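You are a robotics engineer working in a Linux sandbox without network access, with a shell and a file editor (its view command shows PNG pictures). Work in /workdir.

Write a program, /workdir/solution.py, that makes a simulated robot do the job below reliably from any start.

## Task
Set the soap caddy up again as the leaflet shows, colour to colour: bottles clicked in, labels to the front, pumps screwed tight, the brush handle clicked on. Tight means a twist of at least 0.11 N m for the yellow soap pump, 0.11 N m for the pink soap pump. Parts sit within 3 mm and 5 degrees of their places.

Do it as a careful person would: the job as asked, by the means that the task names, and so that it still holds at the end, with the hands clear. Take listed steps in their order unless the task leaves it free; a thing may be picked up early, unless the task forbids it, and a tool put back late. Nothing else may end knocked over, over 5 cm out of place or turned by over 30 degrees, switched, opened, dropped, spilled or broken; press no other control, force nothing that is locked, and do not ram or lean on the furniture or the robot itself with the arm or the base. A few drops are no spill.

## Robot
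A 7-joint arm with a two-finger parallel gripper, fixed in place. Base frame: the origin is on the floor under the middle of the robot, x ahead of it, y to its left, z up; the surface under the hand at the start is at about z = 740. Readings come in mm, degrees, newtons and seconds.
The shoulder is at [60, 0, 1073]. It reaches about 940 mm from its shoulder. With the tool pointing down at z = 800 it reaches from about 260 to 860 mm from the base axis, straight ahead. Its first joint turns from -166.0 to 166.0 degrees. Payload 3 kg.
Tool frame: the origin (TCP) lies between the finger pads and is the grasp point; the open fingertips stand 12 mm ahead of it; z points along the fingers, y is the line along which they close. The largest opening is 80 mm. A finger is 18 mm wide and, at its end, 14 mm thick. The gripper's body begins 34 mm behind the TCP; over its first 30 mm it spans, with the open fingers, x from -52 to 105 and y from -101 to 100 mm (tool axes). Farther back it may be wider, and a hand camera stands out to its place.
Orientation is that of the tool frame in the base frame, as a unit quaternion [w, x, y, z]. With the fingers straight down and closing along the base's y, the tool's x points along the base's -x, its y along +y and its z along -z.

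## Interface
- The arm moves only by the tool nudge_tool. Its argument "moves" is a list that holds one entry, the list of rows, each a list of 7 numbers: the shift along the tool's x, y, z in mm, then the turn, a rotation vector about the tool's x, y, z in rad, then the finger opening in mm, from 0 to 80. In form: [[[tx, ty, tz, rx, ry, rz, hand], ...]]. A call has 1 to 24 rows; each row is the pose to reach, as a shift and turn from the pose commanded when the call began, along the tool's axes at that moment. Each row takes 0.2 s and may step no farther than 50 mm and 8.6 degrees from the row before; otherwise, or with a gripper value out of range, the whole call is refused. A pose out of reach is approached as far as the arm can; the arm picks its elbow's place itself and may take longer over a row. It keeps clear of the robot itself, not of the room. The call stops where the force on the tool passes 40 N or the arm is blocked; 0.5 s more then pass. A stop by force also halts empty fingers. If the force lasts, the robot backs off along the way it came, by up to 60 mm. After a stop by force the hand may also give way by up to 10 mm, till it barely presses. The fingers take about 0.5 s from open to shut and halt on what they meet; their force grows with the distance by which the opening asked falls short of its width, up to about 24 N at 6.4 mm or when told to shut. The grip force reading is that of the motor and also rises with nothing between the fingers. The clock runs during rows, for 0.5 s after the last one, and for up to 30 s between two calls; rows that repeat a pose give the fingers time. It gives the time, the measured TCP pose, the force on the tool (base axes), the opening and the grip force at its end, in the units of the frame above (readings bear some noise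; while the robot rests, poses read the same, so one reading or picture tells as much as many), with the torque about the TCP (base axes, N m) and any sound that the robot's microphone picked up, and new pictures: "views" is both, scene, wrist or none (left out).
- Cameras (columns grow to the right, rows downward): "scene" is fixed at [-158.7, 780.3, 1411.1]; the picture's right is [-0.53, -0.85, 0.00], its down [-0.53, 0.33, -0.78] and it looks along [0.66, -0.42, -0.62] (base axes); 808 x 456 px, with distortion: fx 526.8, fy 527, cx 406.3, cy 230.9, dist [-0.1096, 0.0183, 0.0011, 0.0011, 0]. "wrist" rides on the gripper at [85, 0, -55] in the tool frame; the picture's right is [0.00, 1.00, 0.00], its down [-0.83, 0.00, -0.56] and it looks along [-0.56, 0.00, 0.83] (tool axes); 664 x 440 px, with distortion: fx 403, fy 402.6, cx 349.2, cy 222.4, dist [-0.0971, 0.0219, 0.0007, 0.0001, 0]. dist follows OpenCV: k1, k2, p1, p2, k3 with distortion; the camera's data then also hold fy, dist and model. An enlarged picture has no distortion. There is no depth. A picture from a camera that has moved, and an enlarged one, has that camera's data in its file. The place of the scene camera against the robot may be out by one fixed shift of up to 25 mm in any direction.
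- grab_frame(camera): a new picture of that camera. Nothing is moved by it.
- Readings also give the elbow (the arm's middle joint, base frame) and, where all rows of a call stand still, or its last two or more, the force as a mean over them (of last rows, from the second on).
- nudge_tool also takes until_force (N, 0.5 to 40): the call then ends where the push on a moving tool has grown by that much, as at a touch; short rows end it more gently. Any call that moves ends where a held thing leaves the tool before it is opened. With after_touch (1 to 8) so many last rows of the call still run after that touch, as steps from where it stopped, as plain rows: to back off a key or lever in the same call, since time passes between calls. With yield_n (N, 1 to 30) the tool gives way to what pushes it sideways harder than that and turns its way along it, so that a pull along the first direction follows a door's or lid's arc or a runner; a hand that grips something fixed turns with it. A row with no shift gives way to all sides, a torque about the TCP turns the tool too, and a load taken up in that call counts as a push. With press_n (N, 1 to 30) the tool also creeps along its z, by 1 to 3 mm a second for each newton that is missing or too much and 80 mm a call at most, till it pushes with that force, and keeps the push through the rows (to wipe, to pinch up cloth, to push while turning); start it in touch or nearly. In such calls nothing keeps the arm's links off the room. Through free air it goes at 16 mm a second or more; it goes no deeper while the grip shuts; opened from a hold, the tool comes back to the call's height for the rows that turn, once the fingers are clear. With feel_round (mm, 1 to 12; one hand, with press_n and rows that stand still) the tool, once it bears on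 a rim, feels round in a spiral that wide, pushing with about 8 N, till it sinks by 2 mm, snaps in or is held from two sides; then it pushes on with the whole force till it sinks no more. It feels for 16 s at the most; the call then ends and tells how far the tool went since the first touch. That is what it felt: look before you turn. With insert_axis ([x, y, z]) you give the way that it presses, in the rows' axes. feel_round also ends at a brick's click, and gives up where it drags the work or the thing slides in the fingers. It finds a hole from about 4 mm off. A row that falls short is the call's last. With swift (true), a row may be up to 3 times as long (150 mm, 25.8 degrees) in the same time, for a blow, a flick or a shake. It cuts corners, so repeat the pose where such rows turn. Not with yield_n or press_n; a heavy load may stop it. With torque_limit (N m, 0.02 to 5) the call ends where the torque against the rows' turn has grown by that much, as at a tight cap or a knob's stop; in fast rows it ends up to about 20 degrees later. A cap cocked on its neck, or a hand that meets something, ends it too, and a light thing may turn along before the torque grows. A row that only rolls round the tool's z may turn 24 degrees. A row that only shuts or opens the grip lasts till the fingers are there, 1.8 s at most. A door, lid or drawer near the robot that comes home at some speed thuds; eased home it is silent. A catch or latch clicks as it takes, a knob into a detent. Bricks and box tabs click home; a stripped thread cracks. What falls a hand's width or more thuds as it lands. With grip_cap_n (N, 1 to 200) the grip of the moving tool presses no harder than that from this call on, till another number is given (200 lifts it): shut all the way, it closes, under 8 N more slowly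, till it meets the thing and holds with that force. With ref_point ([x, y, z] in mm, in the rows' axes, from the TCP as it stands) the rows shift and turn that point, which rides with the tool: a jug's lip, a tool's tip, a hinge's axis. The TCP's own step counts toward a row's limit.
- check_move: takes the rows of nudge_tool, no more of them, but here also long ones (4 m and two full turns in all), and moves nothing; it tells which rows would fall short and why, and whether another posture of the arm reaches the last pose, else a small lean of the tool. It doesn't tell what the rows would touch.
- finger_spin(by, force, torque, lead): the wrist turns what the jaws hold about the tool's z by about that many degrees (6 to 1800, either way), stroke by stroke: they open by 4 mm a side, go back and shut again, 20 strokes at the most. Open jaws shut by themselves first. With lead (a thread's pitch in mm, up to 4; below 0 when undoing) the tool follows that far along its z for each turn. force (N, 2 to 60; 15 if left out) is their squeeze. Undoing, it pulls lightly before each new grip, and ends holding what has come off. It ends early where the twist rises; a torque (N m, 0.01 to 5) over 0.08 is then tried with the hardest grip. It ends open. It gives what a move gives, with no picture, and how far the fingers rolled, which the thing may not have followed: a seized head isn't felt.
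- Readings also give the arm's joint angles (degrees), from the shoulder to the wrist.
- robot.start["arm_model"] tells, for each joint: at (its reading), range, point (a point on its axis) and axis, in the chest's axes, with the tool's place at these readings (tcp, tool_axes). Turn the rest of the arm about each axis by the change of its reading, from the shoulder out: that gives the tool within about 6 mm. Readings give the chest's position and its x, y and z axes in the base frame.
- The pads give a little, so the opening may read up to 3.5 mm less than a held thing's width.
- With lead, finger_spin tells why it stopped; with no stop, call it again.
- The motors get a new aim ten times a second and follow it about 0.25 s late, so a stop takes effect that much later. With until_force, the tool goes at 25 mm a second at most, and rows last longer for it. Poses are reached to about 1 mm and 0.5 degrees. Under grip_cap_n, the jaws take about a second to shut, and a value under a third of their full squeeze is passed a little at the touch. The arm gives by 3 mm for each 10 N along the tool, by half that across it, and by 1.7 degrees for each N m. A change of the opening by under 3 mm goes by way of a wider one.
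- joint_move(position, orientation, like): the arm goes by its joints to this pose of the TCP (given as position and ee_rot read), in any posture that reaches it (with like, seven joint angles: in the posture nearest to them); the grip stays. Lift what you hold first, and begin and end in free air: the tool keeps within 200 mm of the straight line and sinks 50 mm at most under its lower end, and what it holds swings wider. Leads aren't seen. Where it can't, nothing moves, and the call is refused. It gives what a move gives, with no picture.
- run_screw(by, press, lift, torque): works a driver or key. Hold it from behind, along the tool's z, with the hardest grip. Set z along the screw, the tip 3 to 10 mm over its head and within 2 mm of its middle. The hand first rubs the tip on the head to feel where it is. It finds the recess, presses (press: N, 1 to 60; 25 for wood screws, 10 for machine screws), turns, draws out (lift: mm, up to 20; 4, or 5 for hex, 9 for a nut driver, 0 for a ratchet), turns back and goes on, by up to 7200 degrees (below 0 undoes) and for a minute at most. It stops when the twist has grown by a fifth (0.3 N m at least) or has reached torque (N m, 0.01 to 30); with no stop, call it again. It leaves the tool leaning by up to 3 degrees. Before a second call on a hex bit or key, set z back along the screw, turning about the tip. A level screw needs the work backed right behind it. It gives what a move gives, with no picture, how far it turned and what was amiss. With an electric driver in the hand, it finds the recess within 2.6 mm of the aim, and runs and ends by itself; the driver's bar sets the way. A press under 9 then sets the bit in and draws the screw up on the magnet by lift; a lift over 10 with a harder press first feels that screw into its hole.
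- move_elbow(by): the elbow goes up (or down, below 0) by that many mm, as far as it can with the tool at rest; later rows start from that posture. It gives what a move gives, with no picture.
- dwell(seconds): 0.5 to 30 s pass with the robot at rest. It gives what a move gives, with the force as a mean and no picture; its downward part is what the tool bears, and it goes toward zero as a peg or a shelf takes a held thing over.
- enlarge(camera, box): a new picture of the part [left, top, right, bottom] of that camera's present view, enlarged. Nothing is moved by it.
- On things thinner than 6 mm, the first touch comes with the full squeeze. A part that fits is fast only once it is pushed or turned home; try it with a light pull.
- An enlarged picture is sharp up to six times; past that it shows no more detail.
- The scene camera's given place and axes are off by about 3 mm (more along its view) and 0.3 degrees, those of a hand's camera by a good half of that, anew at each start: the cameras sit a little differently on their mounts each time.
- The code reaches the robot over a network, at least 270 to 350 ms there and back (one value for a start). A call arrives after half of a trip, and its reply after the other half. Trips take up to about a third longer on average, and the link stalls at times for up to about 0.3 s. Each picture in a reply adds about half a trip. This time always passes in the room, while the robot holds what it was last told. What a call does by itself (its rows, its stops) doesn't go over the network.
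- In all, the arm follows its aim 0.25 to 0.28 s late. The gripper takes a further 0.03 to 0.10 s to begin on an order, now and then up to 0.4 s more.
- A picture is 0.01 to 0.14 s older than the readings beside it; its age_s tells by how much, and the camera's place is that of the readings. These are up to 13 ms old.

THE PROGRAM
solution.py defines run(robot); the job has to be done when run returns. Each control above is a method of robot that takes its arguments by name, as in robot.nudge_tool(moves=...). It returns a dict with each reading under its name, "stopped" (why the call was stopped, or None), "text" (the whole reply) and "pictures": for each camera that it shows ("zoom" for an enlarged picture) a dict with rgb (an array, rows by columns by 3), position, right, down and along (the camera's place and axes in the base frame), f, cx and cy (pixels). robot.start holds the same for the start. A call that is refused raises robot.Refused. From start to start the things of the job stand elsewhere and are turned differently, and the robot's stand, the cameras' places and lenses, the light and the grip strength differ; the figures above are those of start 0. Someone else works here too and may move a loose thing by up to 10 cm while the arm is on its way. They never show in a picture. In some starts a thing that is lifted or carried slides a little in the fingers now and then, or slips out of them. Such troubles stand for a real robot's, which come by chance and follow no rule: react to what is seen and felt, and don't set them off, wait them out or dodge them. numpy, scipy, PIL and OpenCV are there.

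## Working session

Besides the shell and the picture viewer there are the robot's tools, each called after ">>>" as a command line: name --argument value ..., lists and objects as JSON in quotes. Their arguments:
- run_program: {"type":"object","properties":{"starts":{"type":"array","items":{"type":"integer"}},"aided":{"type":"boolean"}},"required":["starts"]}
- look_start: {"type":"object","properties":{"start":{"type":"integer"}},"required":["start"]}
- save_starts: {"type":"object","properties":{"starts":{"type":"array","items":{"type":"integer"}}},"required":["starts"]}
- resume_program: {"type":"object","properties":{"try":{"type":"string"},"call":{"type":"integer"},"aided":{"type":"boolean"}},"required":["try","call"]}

Start 0 reads:
t: 0.0
position: [518.3, 211.4, 990.8]
ee_rot: [0.0, 0.0, 1.0, 0.0]
force: [0.6, 0.8, 0.5]
wrist_torque: [-0.02, 0.03, -0.01]
grip_width: 80.0
grip_force: 0.0
joint angles: [24.4, -1.4, 0.4, 133.0, 0.0, 48.4, 24.8]
elbow: [127.4, 27.9, 1389.1]
chest position: [0.1, 0.0, 1073.1]
chest axes: [[1.0, 0.0, 0.0], [0.0, 1.0, 0.0], [0.0, 0.0, 1.0]]
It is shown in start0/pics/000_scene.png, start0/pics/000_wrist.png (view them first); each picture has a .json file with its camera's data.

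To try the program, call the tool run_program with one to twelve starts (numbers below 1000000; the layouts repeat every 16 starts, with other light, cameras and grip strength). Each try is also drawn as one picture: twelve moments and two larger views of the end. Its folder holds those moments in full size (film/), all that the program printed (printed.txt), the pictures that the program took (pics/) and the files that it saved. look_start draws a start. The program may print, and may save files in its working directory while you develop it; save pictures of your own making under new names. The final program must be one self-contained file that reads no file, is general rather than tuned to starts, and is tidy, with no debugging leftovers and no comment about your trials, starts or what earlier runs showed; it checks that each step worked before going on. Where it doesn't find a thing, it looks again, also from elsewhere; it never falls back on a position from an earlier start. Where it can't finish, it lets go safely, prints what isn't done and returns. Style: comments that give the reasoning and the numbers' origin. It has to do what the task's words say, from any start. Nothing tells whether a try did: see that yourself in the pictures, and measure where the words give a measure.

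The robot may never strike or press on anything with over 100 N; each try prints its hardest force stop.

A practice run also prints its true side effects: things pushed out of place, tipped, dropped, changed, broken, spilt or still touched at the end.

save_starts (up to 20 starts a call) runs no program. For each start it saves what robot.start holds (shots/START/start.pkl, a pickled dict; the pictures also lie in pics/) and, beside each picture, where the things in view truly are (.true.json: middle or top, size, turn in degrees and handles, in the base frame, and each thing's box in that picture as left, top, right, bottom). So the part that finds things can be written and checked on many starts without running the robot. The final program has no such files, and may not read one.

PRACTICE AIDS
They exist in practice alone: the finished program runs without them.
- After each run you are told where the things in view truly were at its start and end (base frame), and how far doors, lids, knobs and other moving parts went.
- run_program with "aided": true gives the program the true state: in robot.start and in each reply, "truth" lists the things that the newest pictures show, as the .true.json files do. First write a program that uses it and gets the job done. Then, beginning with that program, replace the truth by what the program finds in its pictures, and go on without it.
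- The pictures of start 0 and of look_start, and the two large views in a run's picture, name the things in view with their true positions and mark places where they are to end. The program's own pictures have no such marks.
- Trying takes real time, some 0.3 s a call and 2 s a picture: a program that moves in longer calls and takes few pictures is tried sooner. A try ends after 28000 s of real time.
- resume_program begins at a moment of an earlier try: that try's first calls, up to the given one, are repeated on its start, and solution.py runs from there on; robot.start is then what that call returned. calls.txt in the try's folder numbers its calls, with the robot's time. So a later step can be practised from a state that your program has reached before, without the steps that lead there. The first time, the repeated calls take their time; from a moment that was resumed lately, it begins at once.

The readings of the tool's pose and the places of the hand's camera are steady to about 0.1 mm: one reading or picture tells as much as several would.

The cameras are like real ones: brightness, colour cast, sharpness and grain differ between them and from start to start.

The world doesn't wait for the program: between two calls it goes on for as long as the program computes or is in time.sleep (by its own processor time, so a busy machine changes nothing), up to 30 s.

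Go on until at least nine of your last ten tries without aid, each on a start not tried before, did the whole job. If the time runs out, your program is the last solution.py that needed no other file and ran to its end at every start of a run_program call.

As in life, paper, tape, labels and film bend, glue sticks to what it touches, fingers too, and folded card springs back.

```bash
cd /workdir; ls -laR . | head -50; cat start0/pics/*.json; nproc; free -g; python3 -c "import cv2, numpy, scipy; print(cv2.__version__, numpy.__version__, scipy.__version__)"
```

```text
.:
total 16
drwxr-xr-x  4 agent agent 4096 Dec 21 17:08 .
drwxr-xr-x 22 root  root  4096 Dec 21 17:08 ..
drwxr-xr-x  2 agent agent 4096 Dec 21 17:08 pics
drwxr-xr-x  3 agent agent 4096 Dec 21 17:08 start0

./pics:
total 8
drwxr-xr-x 2 agent agent 4096 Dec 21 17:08 .
drwxr-xr-x 4 agent agent 4096 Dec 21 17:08 ..

./start0:
total 12
drwxr-xr-x 3 agent agent 4096 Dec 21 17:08 .
drwxr-xr-x 4 agent agent 4096 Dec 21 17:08 ..
drwxr-xr-x 2 agent agent 4096 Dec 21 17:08 pics

./start0/pics:
total 812
drwxr-xr-x 2 agent agent   4096 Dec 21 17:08 .
drwxr-xr-x 3 agent agent   4096 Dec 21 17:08 ..
-rw-r--r-- 1 agent agent    275 Jan  1  1970 000_scene.json
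-rw-r--r-- 1 agent agent 462766 Jan  1  1970 000_scene.png
-rw-r--r-- 1 agent agent    270 Jan  1  1970 000_wrist.json
-rw-r--r-- 1 agent agent 349773 Jan  1  1970 000_wrist.png
{"position": [-158.7, 780.3, 1411.1], "right": [-0.5324, -0.8465, 0.0], "down": [-0.528, 0.3321, -0.7817], "along": [0.6617, -0.4161, -0.6237], "f": 526.8, "cx": 406.3, "cy": 230.9, "fy": 527.0, "dist": [-0.1096, 0.0183, 0.0011, 0.0011, 0], "model": "radial", "age_s": 0.034}{"position": [432.7, 211.9, 1044.8], "right": [0.0001, 1.0, 0.0003], "down": [0.8271, -0.0002, 0.5621], "along": [0.5621, 0.0002, -0.8271], "f": 403.0, "cx": 349.2, "cy": 222.4, "fy": 402.6, "dist": [-0.0971, 0.0219, 0.0007, 0.0001, 0], "model": "radial", "age_s": 0.02}2
               total        used        free      shared  buff/cache   available
Mem:               3           0           3           0           0           3
Swap:              0           0           0
4.12.0 2.3.5 1.16.1
```

View /workdir/start0/pics/000_scene.png

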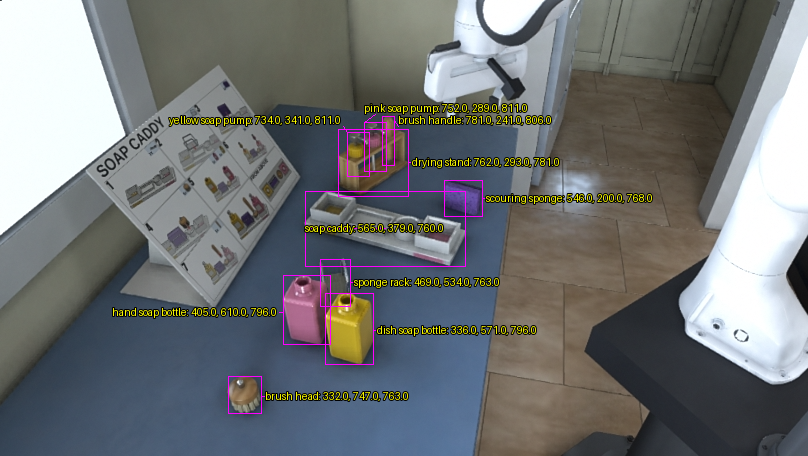

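View /workdir/start0/pics/000_wrist.png

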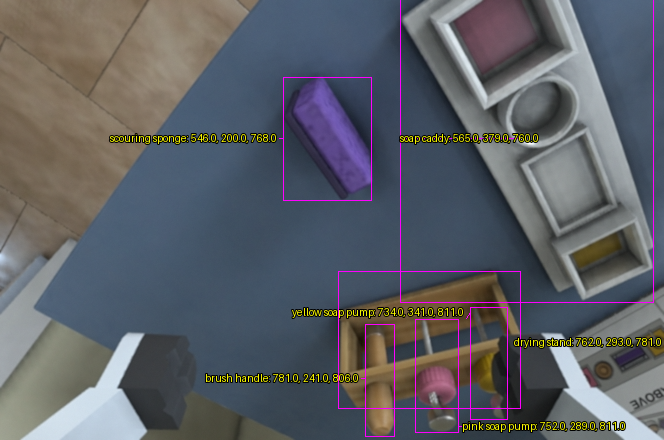

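>>> save_starts --starts '[0,1,2,3,4,5,6,7,8,9,10,11,12,13,14,15]'

```text
shots/0: start.pkl, pics/000_scene.true.json, pics/000_wrist.true.json
shots/1: start.pkl, pics/000_scene.true.json, pics/000_wrist.true.json
shots/2: start.pkl, pics/000_scene.true.json, pics/000_wrist.true.json
shots/3: start.pkl, pics/000_scene.true.json, pics/000_wrist.true.json
shots/4: start.pkl, pics/000_scene.true.json, pics/000_wrist.true.json
shots/5: start.pkl, pics/000_scene.true.json, pics/000_wrist.true.json
shots/6: start.pkl, pics/000_scene.true.json, pics/000_wrist.true.json
shots/7: start.pkl, pics/000_scene.true.json, pics/000_wrist.true.json
shots/8: start.pkl, pics/000_scene.true.json, pics/000_wrist.true.json
shots/9: start.pkl, pics/000_scene.true.json, pics/000_wrist.true.json
shots/10: start.pkl, pics/000_scene.true.json, pics/000_wrist.true.json
shots/11: start.pkl, pics/000_scene.true.json, pics/000_wrist.true.json
shots/12: start.pkl, pics/000_scene.true.json, pics/000_wrist.true.json
shots/13: start.pkl, pics/000_scene.true.json, pics/000_wrist.true.json
shots/14: start.pkl, pics/000_scene.true.json, pics/000_wrist.true.json
shots/15: start.pkl, pics/000_scene.true.json, pics/000_wrist.true.json
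```

```bash
cd /workdir; ls -R shots | head -30; cat shots/0/pics/*.true.json
```

```text
shots:
0
1
10
11
12
13
14
15
2
3
4
5
6
7
8
9

shots/0:
pics
start.pkl

shots/0/pics:
000_scene.json
000_scene.png
000_scene.true.json
000_wrist.json
000_wrist.png
000_wrist.true.json

{"time_s": 0.0, "things": [{"name": "soap caddy", "centre": [565.0, 379.0, 760.0], "size": [310.0, 100.0, 40.0], "yaw": -144.0, "tilt": 0, "foot_top_z": [740.0, 780.0], "box": [305, 191, 465, 266]}, {"name": "sponge rack", "centre": [469.0, 534.0, 763.0], "size": [76.0, 46.0, 46.0], "yaw": 162.0, "tilt": 0, "foot_top_z": [740.0, 786.0], "box": [320, 259, 350, 306]}, {"name": "scouring sponge", "centre": [546.0, 200.0, 768.0], "size": [74.0, 27.0, 56.0], "yaw": -149.0, "tilt": 0, "foot_top_z": [740.0, 796.0], "box": [444, 180, 482, 216]}, {"name": "brush head", "centre": [332.0, 747.0, 763.0], "size": [42.0, 42.0, 47.0], "yaw": -2.0, "tilt": 0, "foot_top_z": [740.0, 787.0], "box": [228, 376, 261, 413]}, {"name": "dish soap bottle", "centre": [336.0, 571.0, 796.0], "size": [54.0, 54.0, 112.0], "yaw": 39.0, "tilt": 0, "foot_top_z": [740.0, 852.0], "box": [325, 293, 373, 364]}, {"name": "yellow soap pump", "centre": [734.0, 341.0, 811.0], "size": [34.0, 54.0, 118.0], "yaw": -70.0, "tilt": 0, "foot_top_z": [752.0, 870.0], "box": [347, 132, 369, 176]}, {"name": "hand soap bottle", "centre": [405.0, 610.0, 796.0], "size": [54.0, 54.0, 112.0], "yaw": 44.0, "tilt": 0, "foot_top_z": [740.0, 852.0], "box": [283, 275, 330, 344]}, {"name": "pink soap pump", "centre": [752.0, 289.0, 811.0], "size": [34.0, 54.0, 118.0], "yaw": -70.0, "tilt": 0, "foot_top_z": [752.0, 870.0], "box": [364, 122, 386, 171]}, {"name": "brush handle", "centre": [781.0, 241.0, 806.0], "size": [25.0, 25.0, 116.0], "yaw": -70.0, "tilt": 0, "foot_top_z":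 [748.0, 864.0], "box": [382, 116, 394, 165]}, {"name": "drying stand", "centre": [762.0, 293.0, 781.0], "size": [170.0, 70.0, 82.0], "yaw": -70.0, "tilt": 0, "foot_top_z": [740.0, 822.0], "box": [338, 129, 408, 196]}]}{"time_s": 0.0, "things": [{"name": "soap caddy", "centre": [565.0, 379.0, 760.0], "size": [310.0, 100.0, 40.0], "yaw": -144.0, "tilt": 0, "foot_top_z": [740.0, 780.0], "box": [400, -24, 653, 302]}, {"name": "sponge rack", "centre": [469.0, 534.0, 763.0], "size": [76.0, 46.0, 46.0], "yaw": 162.0, "tilt": 0, "foot_top_z": [740.0, 786.0]}, {"name": "scouring sponge", "centre": [546.0, 200.0, 768.0], "size": [74.0, 27.0, 56.0], "yaw": -149.0, "tilt": 0, "foot_top_z": [740.0, 796.0], "box": [283, 77, 371, 200]}, {"name": "brush head", "centre": [332.0, 747.0, 763.0], "size": [42.0, 42.0, 47.0], "yaw": -2.0, "tilt": 0, "foot_top_z": [740.0, 787.0]}, {"name": "dish soap bottle", "centre": [336.0, 571.0, 796.0], "size": [54.0, 54.0, 112.0], "yaw": 39.0, "tilt": 0, "foot_top_z": [740.0, 852.0]}, {"name": "yellow soap pump", "centre": [734.0, 341.0, 811.0], "size": [34.0, 54.0, 118.0], "yaw": -70.0, "tilt": 0, "foot_top_z": [752.0, 870.0], "box": [470, 307, 507, 419]}, {"name": "hand soap bottle", "centre": [405.0, 610.0, 796.0], "size": [54.0, 54.0, 112.0], "yaw": 44.0, "tilt": 0, "foot_top_z": [740.0, 852.0]}, {"name": "pink soap pump", "centre": [752.0, 289.0, 811.0], "size": [34.0, 54.0, 118.0], "yaw": -70.0, "tilt": 0, "foot_top_z": [752.0, 870.0], "box": [415, 319, 458, 432]}, {"name": "brush handle", "centre": [781.0, 241.0, 806.0], "size": [25.0, 25.0, 116.0], "yaw": -70.0, "tilt": 0, "foot_top_z": [748.0, 864.0], "box": [365, 324, 394, 436]}, {"name": "drying stand", "centre": [762.0, 293.0, 781.0], "size": [170.0, 70.0, 82.0], "yaw": -70.0, "tilt": 0, "foot_top_z":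 [740.0, 822.0], "box": [338, 271, 520, 408]}]}
```

```bash
cd /workdir; python3 -c "
import pickle, json, numpy as np
d=pickle.load(open('shots/0/start.pkl','rb'))
for k,v in d.items():
    if k=='pictures':
        for c,p in v.items():
            print(c,{a:(b.shape if a=='rgb' else b) for a,b in p.items()})
    else: print(k,v)
for s in range(16):
    d=pickle.load(open(f'shots/{s}/start.pkl','rb'))
    print('---',s,d['position'],d['ee_rot'],d['pictures']['scene']['position'], d['pictures']['scene']['rgb'].shape, d['pictures']['wrist']['rgb'].shape, d['pictures']['wrist']['f'], d.get('chest_position'))
    t=json.load(open(f'shots/{s}/pics/000_scene.true.json'))
    for th in t['things']:
        print('   ',th['name'],th['centre'],th['size'],th['yaw'],th['foot_top_z'], 'box' in th)
"

```

```text
stopped None
text t: 0.0
position: [518.3, 211.4, 990.8]
ee_rot: [0.0, 0.0, 1.0, 0.0]
force: [0.6, 0.8, 0.5]
wrist_torque: [-0.02, 0.03, -0.01]
grip_width: 80.0
grip_force: 0.0
joint angles: [24.4, -1.4, 0.4, 133.0, 0.0, 48.4, 24.8]
elbow: [127.4, 27.9, 1389.1]
chest position: [0.1, 0.0, 1073.1]
chest axes: [[1.0, 0.0, 0.0], [0.0, 1.0, 0.0], [0.0, 0.0, 1.0]]
t 0.0
position [518.3, 211.4, 990.8]
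ee_rot [0.0, 0.0, 1.0, 0.0]
force [0.6, 0.8, 0.5]
wrist_torque [-0.02, 0.03, -0.01]
grip_width 80.0
grip_force 0.0
joint angles [24.4, -1.4, 0.4, 133.0, 0.0, 48.4, 24.8]
elbow [127.4, 27.9, 1389.1]
chest position [0.1, 0.0, 1073.1]
chest axes [[1.0, 0.0, 0.0], [0.0, 1.0, 0.0], [0.0, 0.0, 1.0]]
scene {'position': array([-158.7,  780.3, 1411.1]), 'right': array([-0.5324, -0.8465,  0.    ]), 'down': array([-0.528 ,  0.3321, -0.7817]), 'along': array([ 0.6617, -0.4161, -0.6237]), 'f': 526.8, 'cx': 406.3, 'cy': 230.9, 'fy': 527.0, 'dist': array([-0.1096,  0.0183,  0.0011,  0.0011,  0.    ]), 'model': 'radial', 'age_s': 0.034, 'rgb': (456, 808, 3)}
wrist {'position': array([ 432.7,  211.9, 1044.8]), 'right': array([1.e-04, 1.e+00, 3.e-04]), 'down': array([ 8.271e-01, -2.000e-04,  5.621e-01]), 'along': array([ 5.621e-01,  2.000e-04, -8.271e-01]), 'f': 403.0, 'cx': 349.2, 'cy': 222.4, 'fy': 402.6, 'dist': array([-0.0971,  0.0219,  0.0007,  0.0001,  0.    ]), 'model': 'radial', 'age_s': 0.02, 'rgb': (440, 664, 3)}
arm_model {'at': [24.39, -1.4, 0.37, 132.98, 0.0, 48.41, 24.75], 'range': [[-164.0, 164.0], [-99.0, 99.0], [-164.0, 164.0], [6.0, 174.0], [-164.0, 164.0], [-33.0, 179.0], [-209.0, 119.0]], 'point': [[60.0, 0.0, 0.0], [60.0, 0.0, 0.0], [53.0, -3.2, 315.9], [127.9, 31.4, 317.9], [438.4, 174.5, 124.8], [438.4, 174.5, 124.8], [518.4, 211.4, 17.8]], 'axis': [[0.0, 0.0, 1.0], [-0.4129, 0.9108, 0.0], [-0.0222, -0.0101, 0.9997], [-0.4188, 0.9081, -0.0002], [0.6793, 0.3131, -0.6637], [-0.4187, 0.9081, -0.0001], [0.0001, -0.0001, -1.0]], 'slides': [False, False, False, False, False, False, False], 'tcp': [518.4, 211.4, -82.2], 'tool_axes': [[-1.0, 0.0, -0.0001], [0.0, 1.0, -0.0001], [0.0001, -0.0001, -1.0]]}
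--- 0 [518.3, 211.4, 990.8] [0.0, 0.0, 1.0, 0.0] [-158.7  780.3 1411.1] (456, 808, 3) (440, 664, 3) 403.0 None
    soap caddy [565.0, 379.0, 760.0] [310.0, 100.0, 40.0] -144.0 [740.0, 780.0] True
    sponge rack [469.0, 534.0, 763.0] [76.0, 46.0, 46.0] 162.0 [740.0, 786.0] True
    scouring sponge [546.0, 200.0, 768.0] [74.0, 27.0, 56.0] -149.0 [740.0, 796.0] True
    brush head [332.0, 747.0, 763.0] [42.0, 42.0, 47.0] -2.0 [740.0, 787.0] True
    dish soap bottle [336.0, 571.0, 796.0] [54.0, 54.0, 112.0] 39.0 [740.0, 852.0] True
    yellow soap pump [734.0, 341.0, 811.0] [34.0, 54.0, 118.0] -70.0 [752.0, 870.0] True
    hand soap bottle [405.0, 610.0, 796.0] [54.0, 54.0, 112.0] 44.0 [740.0, 852.0] True
    pink soap pump [752.0, 289.0, 811.0] [34.0, 54.0, 118.0] -70.0 [752.0, 870.0] True
    brush handle [781.0, 241.0, 806.0] [25.0, 25.0, 116.0] -70.0 [748.0, 864.0] True
    drying stand [762.0, 293.0, 781.0] [170.0, 70.0, 82.0] -70.0 [740.0, 822.0] True
--- 1 [268.9, 350.4, 981.2] [0.0, 0.0, 1.0, 0.0] [ 753.5 -344.4 1413.1] (456, 808, 3) (440, 664, 3) 403.0 None
    soap caddy [495.0, 372.0, 760.0] [310.0, 100.0, 40.0] -41.0 [740.0, 780.0] True
    sponge rack [301.0, 379.0, 763.0] [76.0, 46.0, 46.0] -15.0 [740.0, 786.0] True
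    scouring sponge [596.0, 45.0, 768.0] [74.0, 27.0, 56.0] 133.0 [740.0, 796.0] True
    brush head [542.0, 479.0, 763.0] [42.0, 42.0, 47.0] 162.0 [740.0, 787.0] True
    dish soap bottle [182.0, 681.0, 796.0] [54.0, 54.0, 112.0] 8.0 [740.0, 852.0] True
    yellow soap pump [719.0, 277.0, 811.0] [34.0, 54.0, 118.0] 57.0 [751.0, 872.0] True
    hand soap bottle [321.0, 516.0, 796.0] [54.0, 54.0, 112.0] 12.0 [740.0, 852.0] True
    pink soap pump [778.0, 221.0, 811.0] [34.0, 54.0, 118.0] -38.0 [752.0, 870.0] True
    brush handle [828.0, 195.0, 806.0] [25.0, 25.0, 116.0] -38.0 [748.0, 864.0] True
--- 2 [413.4, -61.0, 1006.8] [0.0, 0.0, 1.0, 0.0] [ 639.4 -216.2 1607.2] (456, 808, 3) (440, 664, 3) 403.0 None
    soap caddy [494.0, 249.0, 760.0] [310.0, 100.0, 40.0] 32.0 [740.0, 780.0] True
    sponge rack [299.0, 452.0, 763.0] [76.0, 46.0, 46.0] 139.0 [740.0, 786.0] True
    scouring sponge [656.0, 50.0, 768.0] [74.0, 27.0, 56.0] 59.0 [740.0, 796.0] True
    brush head [487.0, 425.0, 763.0] [42.0, 42.0, 47.0] 10.0 [740.0, 787.0] True
    dish soap bottle [276.0, 627.0, 796.0] [54.0, 54.0, 112.0] -70.0 [740.0, 852.0] True
    yellow soap pump [713.0, 225.0, 811.0] [34.0, 54.0, 118.0] -69.0 [752.0, 870.0] True
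    hand soap bottle [383.0, 370.0, 796.0] [54.0, 54.0, 112.0] -11.0 [740.0, 852.0] True
    pink soap pump [733.0, 173.0, 811.0] [34.0, 54.0, 118.0] -69.0 [752.0, 870.0] True
    brush handle [762.0, 125.0, 806.0] [25.0, 25.0, 116.0] -69.0 [748.0, 864.0] True
--- 3 [466.4, -40.7, 987.3] [0.0, 0.0, 1.0, 0.0] [-300.8  653.2 1926.5] (456, 808, 3) (440, 664, 3) 403.0 None
    soap caddy [414.0, 318.0, 760.0] [310.0, 100.0, 40.0] 30.0 [740.0, 780.0] True
    sponge rack [292.0, 698.0, 763.0] [76.0, 46.0, 46.0] 146.0 [740.0, 786.0] True
    scouring sponge [541.0, 111.0, 768.0] [74.0, 27.0, 56.0] 138.0 [740.0, 796.0] True
    brush head [292.0, 418.0, 763.0] [42.0, 42.0, 47.0] -149.0 [740.0, 787.0] True
    dish soap bottle [212.0, 619.0, 796.0] [54.0, 54.0, 112.0] -135.0 [740.0, 852.0] True
    yellow soap pump [661.0, 239.0, 811.0] [34.0, 54.0, 118.0] -51.0 [752.0, 870.0] True
    hand soap bottle [248.0, 494.0, 796.0] [54.0, 54.0, 112.0] -10.0 [740.0, 852.0] True
    pink soap pump [695.0, 196.0, 811.0] [34.0, 54.0, 118.0] -51.0 [752.0, 870.0] True
    brush handle [737.0, 160.0, 806.0] [25.0, 25.0, 116.0] -51.0 [748.0, 864.0] True
    drying stand [703.0, 203.0, 781.0] [170.0, 70.0, 82.0] -51.0 [740.0, 822.0] True
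--- 4 [489.3, 159.1, 1030.2] [0.0, 0.0, 1.0, 0.0] [-477.   803.4 1734.8] (456, 808, 3) (440, 664, 3) 403.0 None
    soap caddy [452.0, 476.0, 760.0] [310.0, 100.0, 40.0] -97.0 [740.0, 780.0] True
    sponge rack [192.0, 563.0, 763.0] [76.0, 46.0, 46.0] 74.0 [740.0, 786.0] True
    scouring sponge [608.0, 196.0, 768.0] [74.0, 27.0, 56.0] 24.0 [740.0, 796.0] True
    brush head [157.0, 685.0, 763.0] [42.0, 42.0, 47.0] -61.0 [740.0, 787.0] True
    dish soap bottle [302.0, 837.0, 796.0] [54.0, 54.0, 112.0] 83.0 [740.0, 852.0] True
    yellow soap pump [620.0, 340.0, 811.0] [34.0, 54.0, 118.0] -13.0 [752.0, 870.0] True
    hand soap bottle [389.0, 736.0, 796.0] [54.0, 54.0, 112.0] -150.0 [740.0, 852.0] True
    pink soap pump [673.0, 328.0, 811.0] [34.0, 54.0, 118.0] -13.0 [752.0, 870.0] True
    brush handle [729.0, 326.0, 806.0] [25.0, 25.0, 116.0] -13.0 [748.0, 864.0] True
    drying stand [676.0, 338.0, 781.0] [170.0, 70.0, 82.0] -13.0 [740.0, 822.0] True
--- 5 [496.7, 69.3, 998.7] [0.0, 0.0, 1.0, 0.0] [-362.9  484.1 1857.4] (456, 808, 3) (440, 664, 3) 403.0 None
    soap caddy [379.0, 319.0, 760.0] [310.0, 100.0, 40.0] -152.0 [740.0, 780.0] True
    sponge rack [133.0, 377.0, 763.0] [76.0, 46.0, 46.0] -42.0 [740.0, 786.0] True
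    scouring sponge [567.0, -29.0, 768.0] [74.0, 27.0, 56.0] 3.0 [740.0, 796.0] True
    brush head [259.0, 424.0, 763.0] [42.0, 42.0, 47.0] -50.0 [740.0, 787.0] True
    dish soap bottle [168.0, 455.0, 796.0] [54.0, 54.0, 112.0] -84.0 [740.0, 852.0] True
    yellow soap pump [539.0, 186.0, 811.0] [34.0, 54.0, 118.0] -31.0 [752.0, 870.0] True
    hand soap bottle [341.0, 538.0, 796.0] [54.0, 54.0, 112.0] -96.0 [740.0, 852.0] True
    pink soap pump [586.0, 157.0, 811.0] [34.0, 54.0, 118.0] -31.0 [752.0, 870.0] True
    brush handle [639.0, 138.0, 806.0] [25.0, 25.0, 116.0] -31.0 [748.0, 864.0] True
    drying stand [592.0, 166.0, 781.0] [170.0, 70.0, 82.0] -31.0 [740.0, 822.0] True
--- 6 [393.3, 116.9, 1035.7] [0.0, 0.0, 1.0, 0.0] [ 761.1 -616.8 2222.8] (456, 808, 3) (440, 664, 3) 403.0 None
    soap caddy [560.0, 293.0, 760.0] [310.0, 100.0, 40.0] 60.0 [740.0, 780.0] True
    sponge rack [449.0, 567.0, 763.0] [76.0, 46.0, 46.0] 118.0 [740.0, 786.0] True
    scouring sponge [631.0, 57.0, 768.0] [74.0, 27.0, 56.0] 130.0 [740.0, 796.0] True
    brush head [404.0, 352.0, 763.0] [42.0, 42.0, 47.0] 95.0 [740.0, 787.0] True
    dish soap bottle [226.0, 604.0, 796.0] [54.0, 54.0, 112.0] -55.0 [740.0, 852.0] True
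    yellow soap pump [683.0, 103.0, 811.0] [34.0, 54.0, 118.0] -34.0 [752.0, 870.0] True
    hand soap bottle [327.0, 536.0, 796.0] [54.0, 54.0, 112.0] -10.0 [740.0, 852.0] True
    pink soap pump [728.0, 73.0, 811.0] [34.0, 54.0, 118.0] -34.0 [752.0, 870.0] True
    brush handle [779.0, 50.0, 806.0] [25.0, 25.0, 116.0] -34.0 [748.0, 864.0] True
    drying stand [734.0, 81.0, 781.0] [170.0, 70.0, 82.0] -34.0 [740.0, 822.0] True
--- 7 [392.5, 120.4, 1030.0] [0.0, 0.0, 1.0, 0.0] [ 696.2 -233.6 1648.2] (456, 808, 3) (440, 664, 3) 403.0 None
    soap caddy [531.0, 301.0, 760.0] [310.0, 100.0, 40.0] -26.0 [740.0, 780.0] True
    sponge rack [501.0, 105.0, 763.0] [76.0, 46.0, 46.0] -28.0 [740.0, 786.0] True
    scouring sponge [846.0, 161.0, 768.0] [74.0, 27.0, 56.0] -171.0 [740.0, 796.0] True
    brush head [364.0, 602.0, 763.0] [42.0, 42.0, 47.0] 0.0 [740.0, 787.0] True
    dish soap bottle [286.0, 427.0, 796.0] [54.0, 54.0, 112.0] -6.0 [740.0, 852.0] True
    yellow soap pump [573.0, 134.0, 772.0] [34.0, 54.0, 118.0] 84.0 [730.0, 813.0] True
    hand soap bottle [401.0, 480.0, 796.0] [54.0, 54.0, 112.0] 79.0 [740.0, 852.0] True
    pink soap pump [733.0, 19.0, 811.0] [34.0, 54.0, 118.0] -26.0 [752.0, 870.0] True
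    brush handle [787.0, 5.0, 806.0] [25.0, 25.0, 116.0] -26.0 [748.0, 864.0] True
    drying stand [737.0, 29.0, 781.0] [170.0, 70.0, 82.0] -26.0 [740.0, 822.0] True
--- 8 [78.7, 403.4, 1072.4] [0.0, 0.0, 1.0, 0.001] [ 565.4 -482.6 1359.4] (456, 808, 3) (440, 664, 3) 403.0 None
    soap caddy [536.0, 285.0, 760.0] [310.0, 100.0, 40.0] -42.0 [740.0, 780.0] True
    sponge rack [431.0, 622.0, 763.0] [76.0, 46.0, 46.0] -3.0 [740.0, 786.0] True
    scouring sponge [325.0, 257.0, 768.0] [74.0, 27.0, 56.0] -95.0 [740.0, 796.0] True
    brush head [590.0, 389.0, 763.0] [42.0, 42.0, 47.0] 98.0 [740.0, 787.0] True
    dish soap bottle [215.0, 566.0, 796.0] [54.0, 54.0, 112.0] 164.0 [740.0, 852.0] True
    yellow soap pump [762.0, 212.0, 811.0] [34.0, 54.0, 118.0] -71.0 [752.0, 870.0] True
    hand soap bottle [272.0, 412.0, 796.0] [54.0, 54.0, 112.0] -113.0 [740.0, 852.0] True
    pink soap pump [780.0, 160.0, 811.0] [34.0, 54.0, 118.0] -71.0 [752.0, 870.0] True
    brush handle [808.0, 112.0, 806.0] [25.0, 25.0, 116.0] -71.0 [748.0, 864.0] True
--- 9 [465.0, -43.5, 1038.4] [0.0, 0.0, 1.0, 0.0] [  15.7  551.9 1615.3] (456, 808, 3) (440, 664, 3) 403.0 None
    soap caddy [607.0, 467.0, 760.0] [310.0, 100.0, 40.0] -35.0 [740.0, 780.0] True
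    sponge rack [367.0, 482.0, 763.0] [76.0, 46.0, 46.0] 149.0 [740.0, 786.0] True
    scouring sponge [541.0, 241.0, 768.0] [74.0, 27.0, 56.0] 29.0 [740.0, 796.0] True
    brush head [322.0, 582.0, 763.0] [42.0, 42.0, 47.0] 85.0 [740.0, 787.0] True
    dish soap bottle [368.0, 718.0, 796.0] [54.0, 54.0, 112.0] 61.0 [740.0, 852.0] True
    yellow soap pump [788.0, 266.0, 811.0] [34.0, 54.0, 118.0] -26.0 [752.0, 870.0] True
    hand soap bottle [403.0, 629.0, 796.0] [54.0, 54.0, 112.0] -111.0 [740.0, 852.0] True
    pink soap pump [837.0, 242.0, 811.0] [34.0, 54.0, 118.0] -26.0 [752.0, 870.0] True
    brush handle [891.0, 227.0, 806.0] [25.0, 25.0, 116.0] -26.0 [748.0, 864.0] True
--- 10 [93.0, 416.4, 1005.4] [0.0, 0.0, 1.0, 0.0] [ 740.  -257.4 1478. ] (456, 808, 3) (440, 664, 3) 403.0 None
    soap caddy [539.0, 383.0, 760.0] [310.0, 100.0, 40.0] -160.0 [740.0, 780.0] True
    sponge rack [237.0, 569.0, 763.0] [76.0, 46.0, 46.0] -121.0 [740.0, 786.0] True
    scouring sponge [475.0, 140.0, 768.0] [74.0, 27.0, 56.0] -40.0 [740.0, 796.0] True
    brush head [279.0, 351.0, 763.0] [42.0, 42.0, 47.0] -29.0 [740.0, 787.0] True
    dish soap bottle [264.0, 755.0, 796.0] [54.0, 54.0, 112.0] -64.0 [740.0, 852.0] True
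    yellow soap pump [618.0, 202.0, 811.0] [34.0, 54.0, 118.0] -72.0 [752.0, 870.0] True
    hand soap bottle [378.0, 500.0, 796.0] [54.0, 54.0, 112.0] -179.0 [740.0, 852.0] True
    pink soap pump [635.0, 150.0, 811.0] [34.0, 54.0, 118.0] -72.0 [752.0, 870.0] True
    brush handle [662.0, 101.0, 806.0] [25.0, 25.0, 116.0] -72.0 [748.0, 864.0] True
--- 11 [422.1, 239.4, 992.1] [0.0, 0.0, 1.0, 0.0] [ 985.2 -190.5 1484.4] (456, 808, 3) (440, 664, 3) 403.0 None
    soap caddy [606.0, 410.0, 760.0] [310.0, 100.0, 40.0] -37.0 [740.0, 780.0] True
    sponge rack [209.0, 587.0, 763.0] [76.0, 46.0, 46.0] 171.0 [740.0, 786.0] True
    scouring sponge [599.0, 253.0, 768.0] [74.0, 27.0, 56.0] -52.0 [740.0, 796.0] True
    brush head [397.0, 442.0, 763.0] [42.0, 42.0, 47.0] 102.0 [740.0, 787.0] True
    dish soap bottle [407.0, 780.0, 796.0] [54.0, 54.0, 112.0] 77.0 [740.0, 852.0] True
    yellow soap pump [728.0, 148.0, 811.0] [34.0, 54.0, 118.0] -57.0 [752.0, 870.0] True
    hand soap bottle [507.0, 622.0, 796.0] [54.0, 54.0, 112.0] 96.0 [740.0, 852.0] True
    pink soap pump [758.0, 102.0, 811.0] [34.0, 54.0, 118.0] -57.0 [752.0, 870.0] True
    brush handle [796.0, 62.0, 806.0] [25.0, 25.0, 116.0] -57.0 [748.0, 864.0] True
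    drying stand [766.0, 108.0, 781.0] [170.0, 70.0, 82.0] -57.0 [740.0, 822.0] True
--- 12 [325.9, 359.4, 1091.8] [-0.002, 0.001, 1.0, 0.0] [ 513.2 -241.5 1654.6] (456, 808, 3) (440, 664, 3) 403.0 None
    soap caddy [556.0, 387.0, 760.0] [310.0, 100.0, 40.0] -87.0 [740.0, 780.0] True
    sponge rack [289.0, 603.0, 763.0] [76.0, 46.0, 46.0] 130.0 [740.0, 786.0] True
    scouring sponge [459.0, 211.0, 768.0] [74.0, 27.0, 56.0] -76.0 [740.0, 796.0] True
    brush head [235.0, 478.0, 763.0] [42.0, 42.0, 47.0] 141.0 [740.0, 787.0] True
    dish soap bottle [390.0, 778.0, 796.0] [54.0, 54.0, 112.0] -171.0 [740.0, 852.0] True
    yellow soap pump [729.0, 265.0, 811.0] [34.0, 54.0, 118.0] -42.0 [752.0, 870.0] True
    hand soap bottle [409.0, 541.0, 796.0] [54.0, 54.0, 112.0] -51.0 [740.0, 852.0] True
    pink soap pump [770.0, 228.0, 811.0] [34.0, 54.0, 118.0] -42.0 [752.0, 870.0] True
    brush handle [818.0, 199.0, 806.0] [25.0, 25.0, 116.0] -42.0 [748.0, 864.0] True
--- 13 [205.8, 446.7, 1072.0] [0.0, 0.0, 1.0, 0.0] [ 395.6 -361.5 1507.1] (456, 808, 3) (440, 664, 3) 403.0 None
    soap caddy [447.0, 355.0, 760.0] [310.0, 100.0, 40.0] -139.0 [740.0, 780.0] True
    sponge rack [59.0, 546.0, 763.0] [76.0, 46.0, 46.0] 66.0 [740.0, 786.0] True
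    scouring sponge [429.0, 133.0, 768.0] [74.0, 27.0, 56.0] -72.0 [740.0, 796.0] True
    brush head [119.0, 439.0, 763.0] [42.0, 42.0, 47.0] 91.0 [740.0, 787.0] True
    dish soap bottle [390.0, 627.0, 796.0] [54.0, 54.0, 112.0] -65.0 [740.0, 852.0] True
    yellow soap pump [635.0, 320.0, 811.0] [34.0, 54.0, 118.0] -72.0 [752.0, 870.0] True
    hand soap bottle [438.0, 520.0, 796.0] [54.0, 54.0, 112.0] 114.0 [740.0, 852.0] True
    pink soap pump [653.0, 267.0, 811.0] [34.0, 54.0, 118.0] -72.0 [752.0, 870.0] True
    brush handle [680.0, 218.0, 806.0] [25.0, 25.0, 116.0] -72.0 [748.0, 864.0] True
--- 14 [217.3, 444.2, 1034.6] [0.0, 0.0, 1.0, 0.0] [ 759.8 -219.1 1556. ] (456, 808, 3) (440, 664, 3) 403.0 None
    soap caddy [563.0, 352.0, 760.0] [310.0, 100.0, 40.0] -34.0 [740.0, 780.0] True
    sponge rack [309.0, 403.0, 763.0] [76.0, 46.0, 46.0] -153.0 [740.0, 786.0] True
    scouring sponge [597.0, 21.0, 768.0] [74.0, 27.0, 56.0] -51.0 [740.0, 796.0] True
    brush head [449.0, 233.0, 763.0] [42.0, 42.0, 47.0] 83.0 [740.0, 787.0] True
    dish soap bottle [277.0, 533.0, 796.0] [54.0, 54.0, 112.0] -128.0 [740.0, 852.0] True
    yellow soap pump [778.0, 254.0, 811.0] [34.0, 54.0, 118.0] -72.0 [752.0, 870.0] True
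    hand soap bottle [422.0, 587.0, 796.0] [54.0, 54.0, 112.0] 119.0 [740.0, 852.0] True
    pink soap pump [795.0, 201.0, 811.0] [34.0, 54.0, 118.0] -72.0 [752.0, 870.0] True
    brush handle [821.0, 152.0, 806.0] [25.0, 25.0, 116.0] -72.0 [748.0, 864.0] True
--- 15 [393.1, 86.3, 1087.6] [0.0, 0.0, 1.0, 0.0] [ -90.4  438.5 1603.4] (456, 808, 3) (440, 664, 3) 403.0 None
    soap caddy [492.0, 341.0, 760.0] [310.0, 100.0, 40.0] -39.0 [740.0, 780.0] True
    sponge rack [214.0, 457.0, 763.0] [76.0, 46.0, 46.0] -44.0 [740.0, 786.0] True
    scouring sponge [608.0, 72.0, 768.0] [74.0, 27.0, 56.0] -120.0 [740.0, 796.0] True
    brush head [359.0, 263.0, 763.0] [42.0, 42.0, 47.0] -164.0 [740.0, 787.0] True
    dish soap bottle [313.0, 618.0, 796.0] [54.0, 54.0, 112.0] -166.0 [740.0, 852.0] True
    yellow soap pump [773.0, 288.0, 811.0] [34.0, 54.0, 118.0] -39.0 [752.0, 870.0] True
    hand soap bottle [327.0, 507.0, 796.0] [54.0, 54.0, 112.0] -30.0 [740.0, 852.0] True
    pink soap pump [815.0, 253.0, 811.0] [34.0, 54.0, 118.0] -39.0 [752.0, 870.0] True
    brush handle [864.0, 226.0, 806.0] [25.0, 25.0, 116.0] -39.0 [748.0, 864.0] True
```

```bash
cd /workdir; mkdir -p tmp; python3 -c "
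import cv2, numpy as np
for k in range(2):
    ims=[cv2.imread(f'shots/{s}/pics/000_scene.png') for s in range(8*k,8*k+8)]
    ims=[cv2.resize(i,(808,456)) for i in ims]
    for j,i in enumerate(ims): cv2.putText(i,str(8*k+j),(10,30),0,1,(0,0,255),2)
    m=np.vstack([np.hstack(ims[2*r:2*r+2]) for r in range(4)])
    cv2.imwrite(f'tmp/m{k}.png',m)
"

```

```text
(no output)
```

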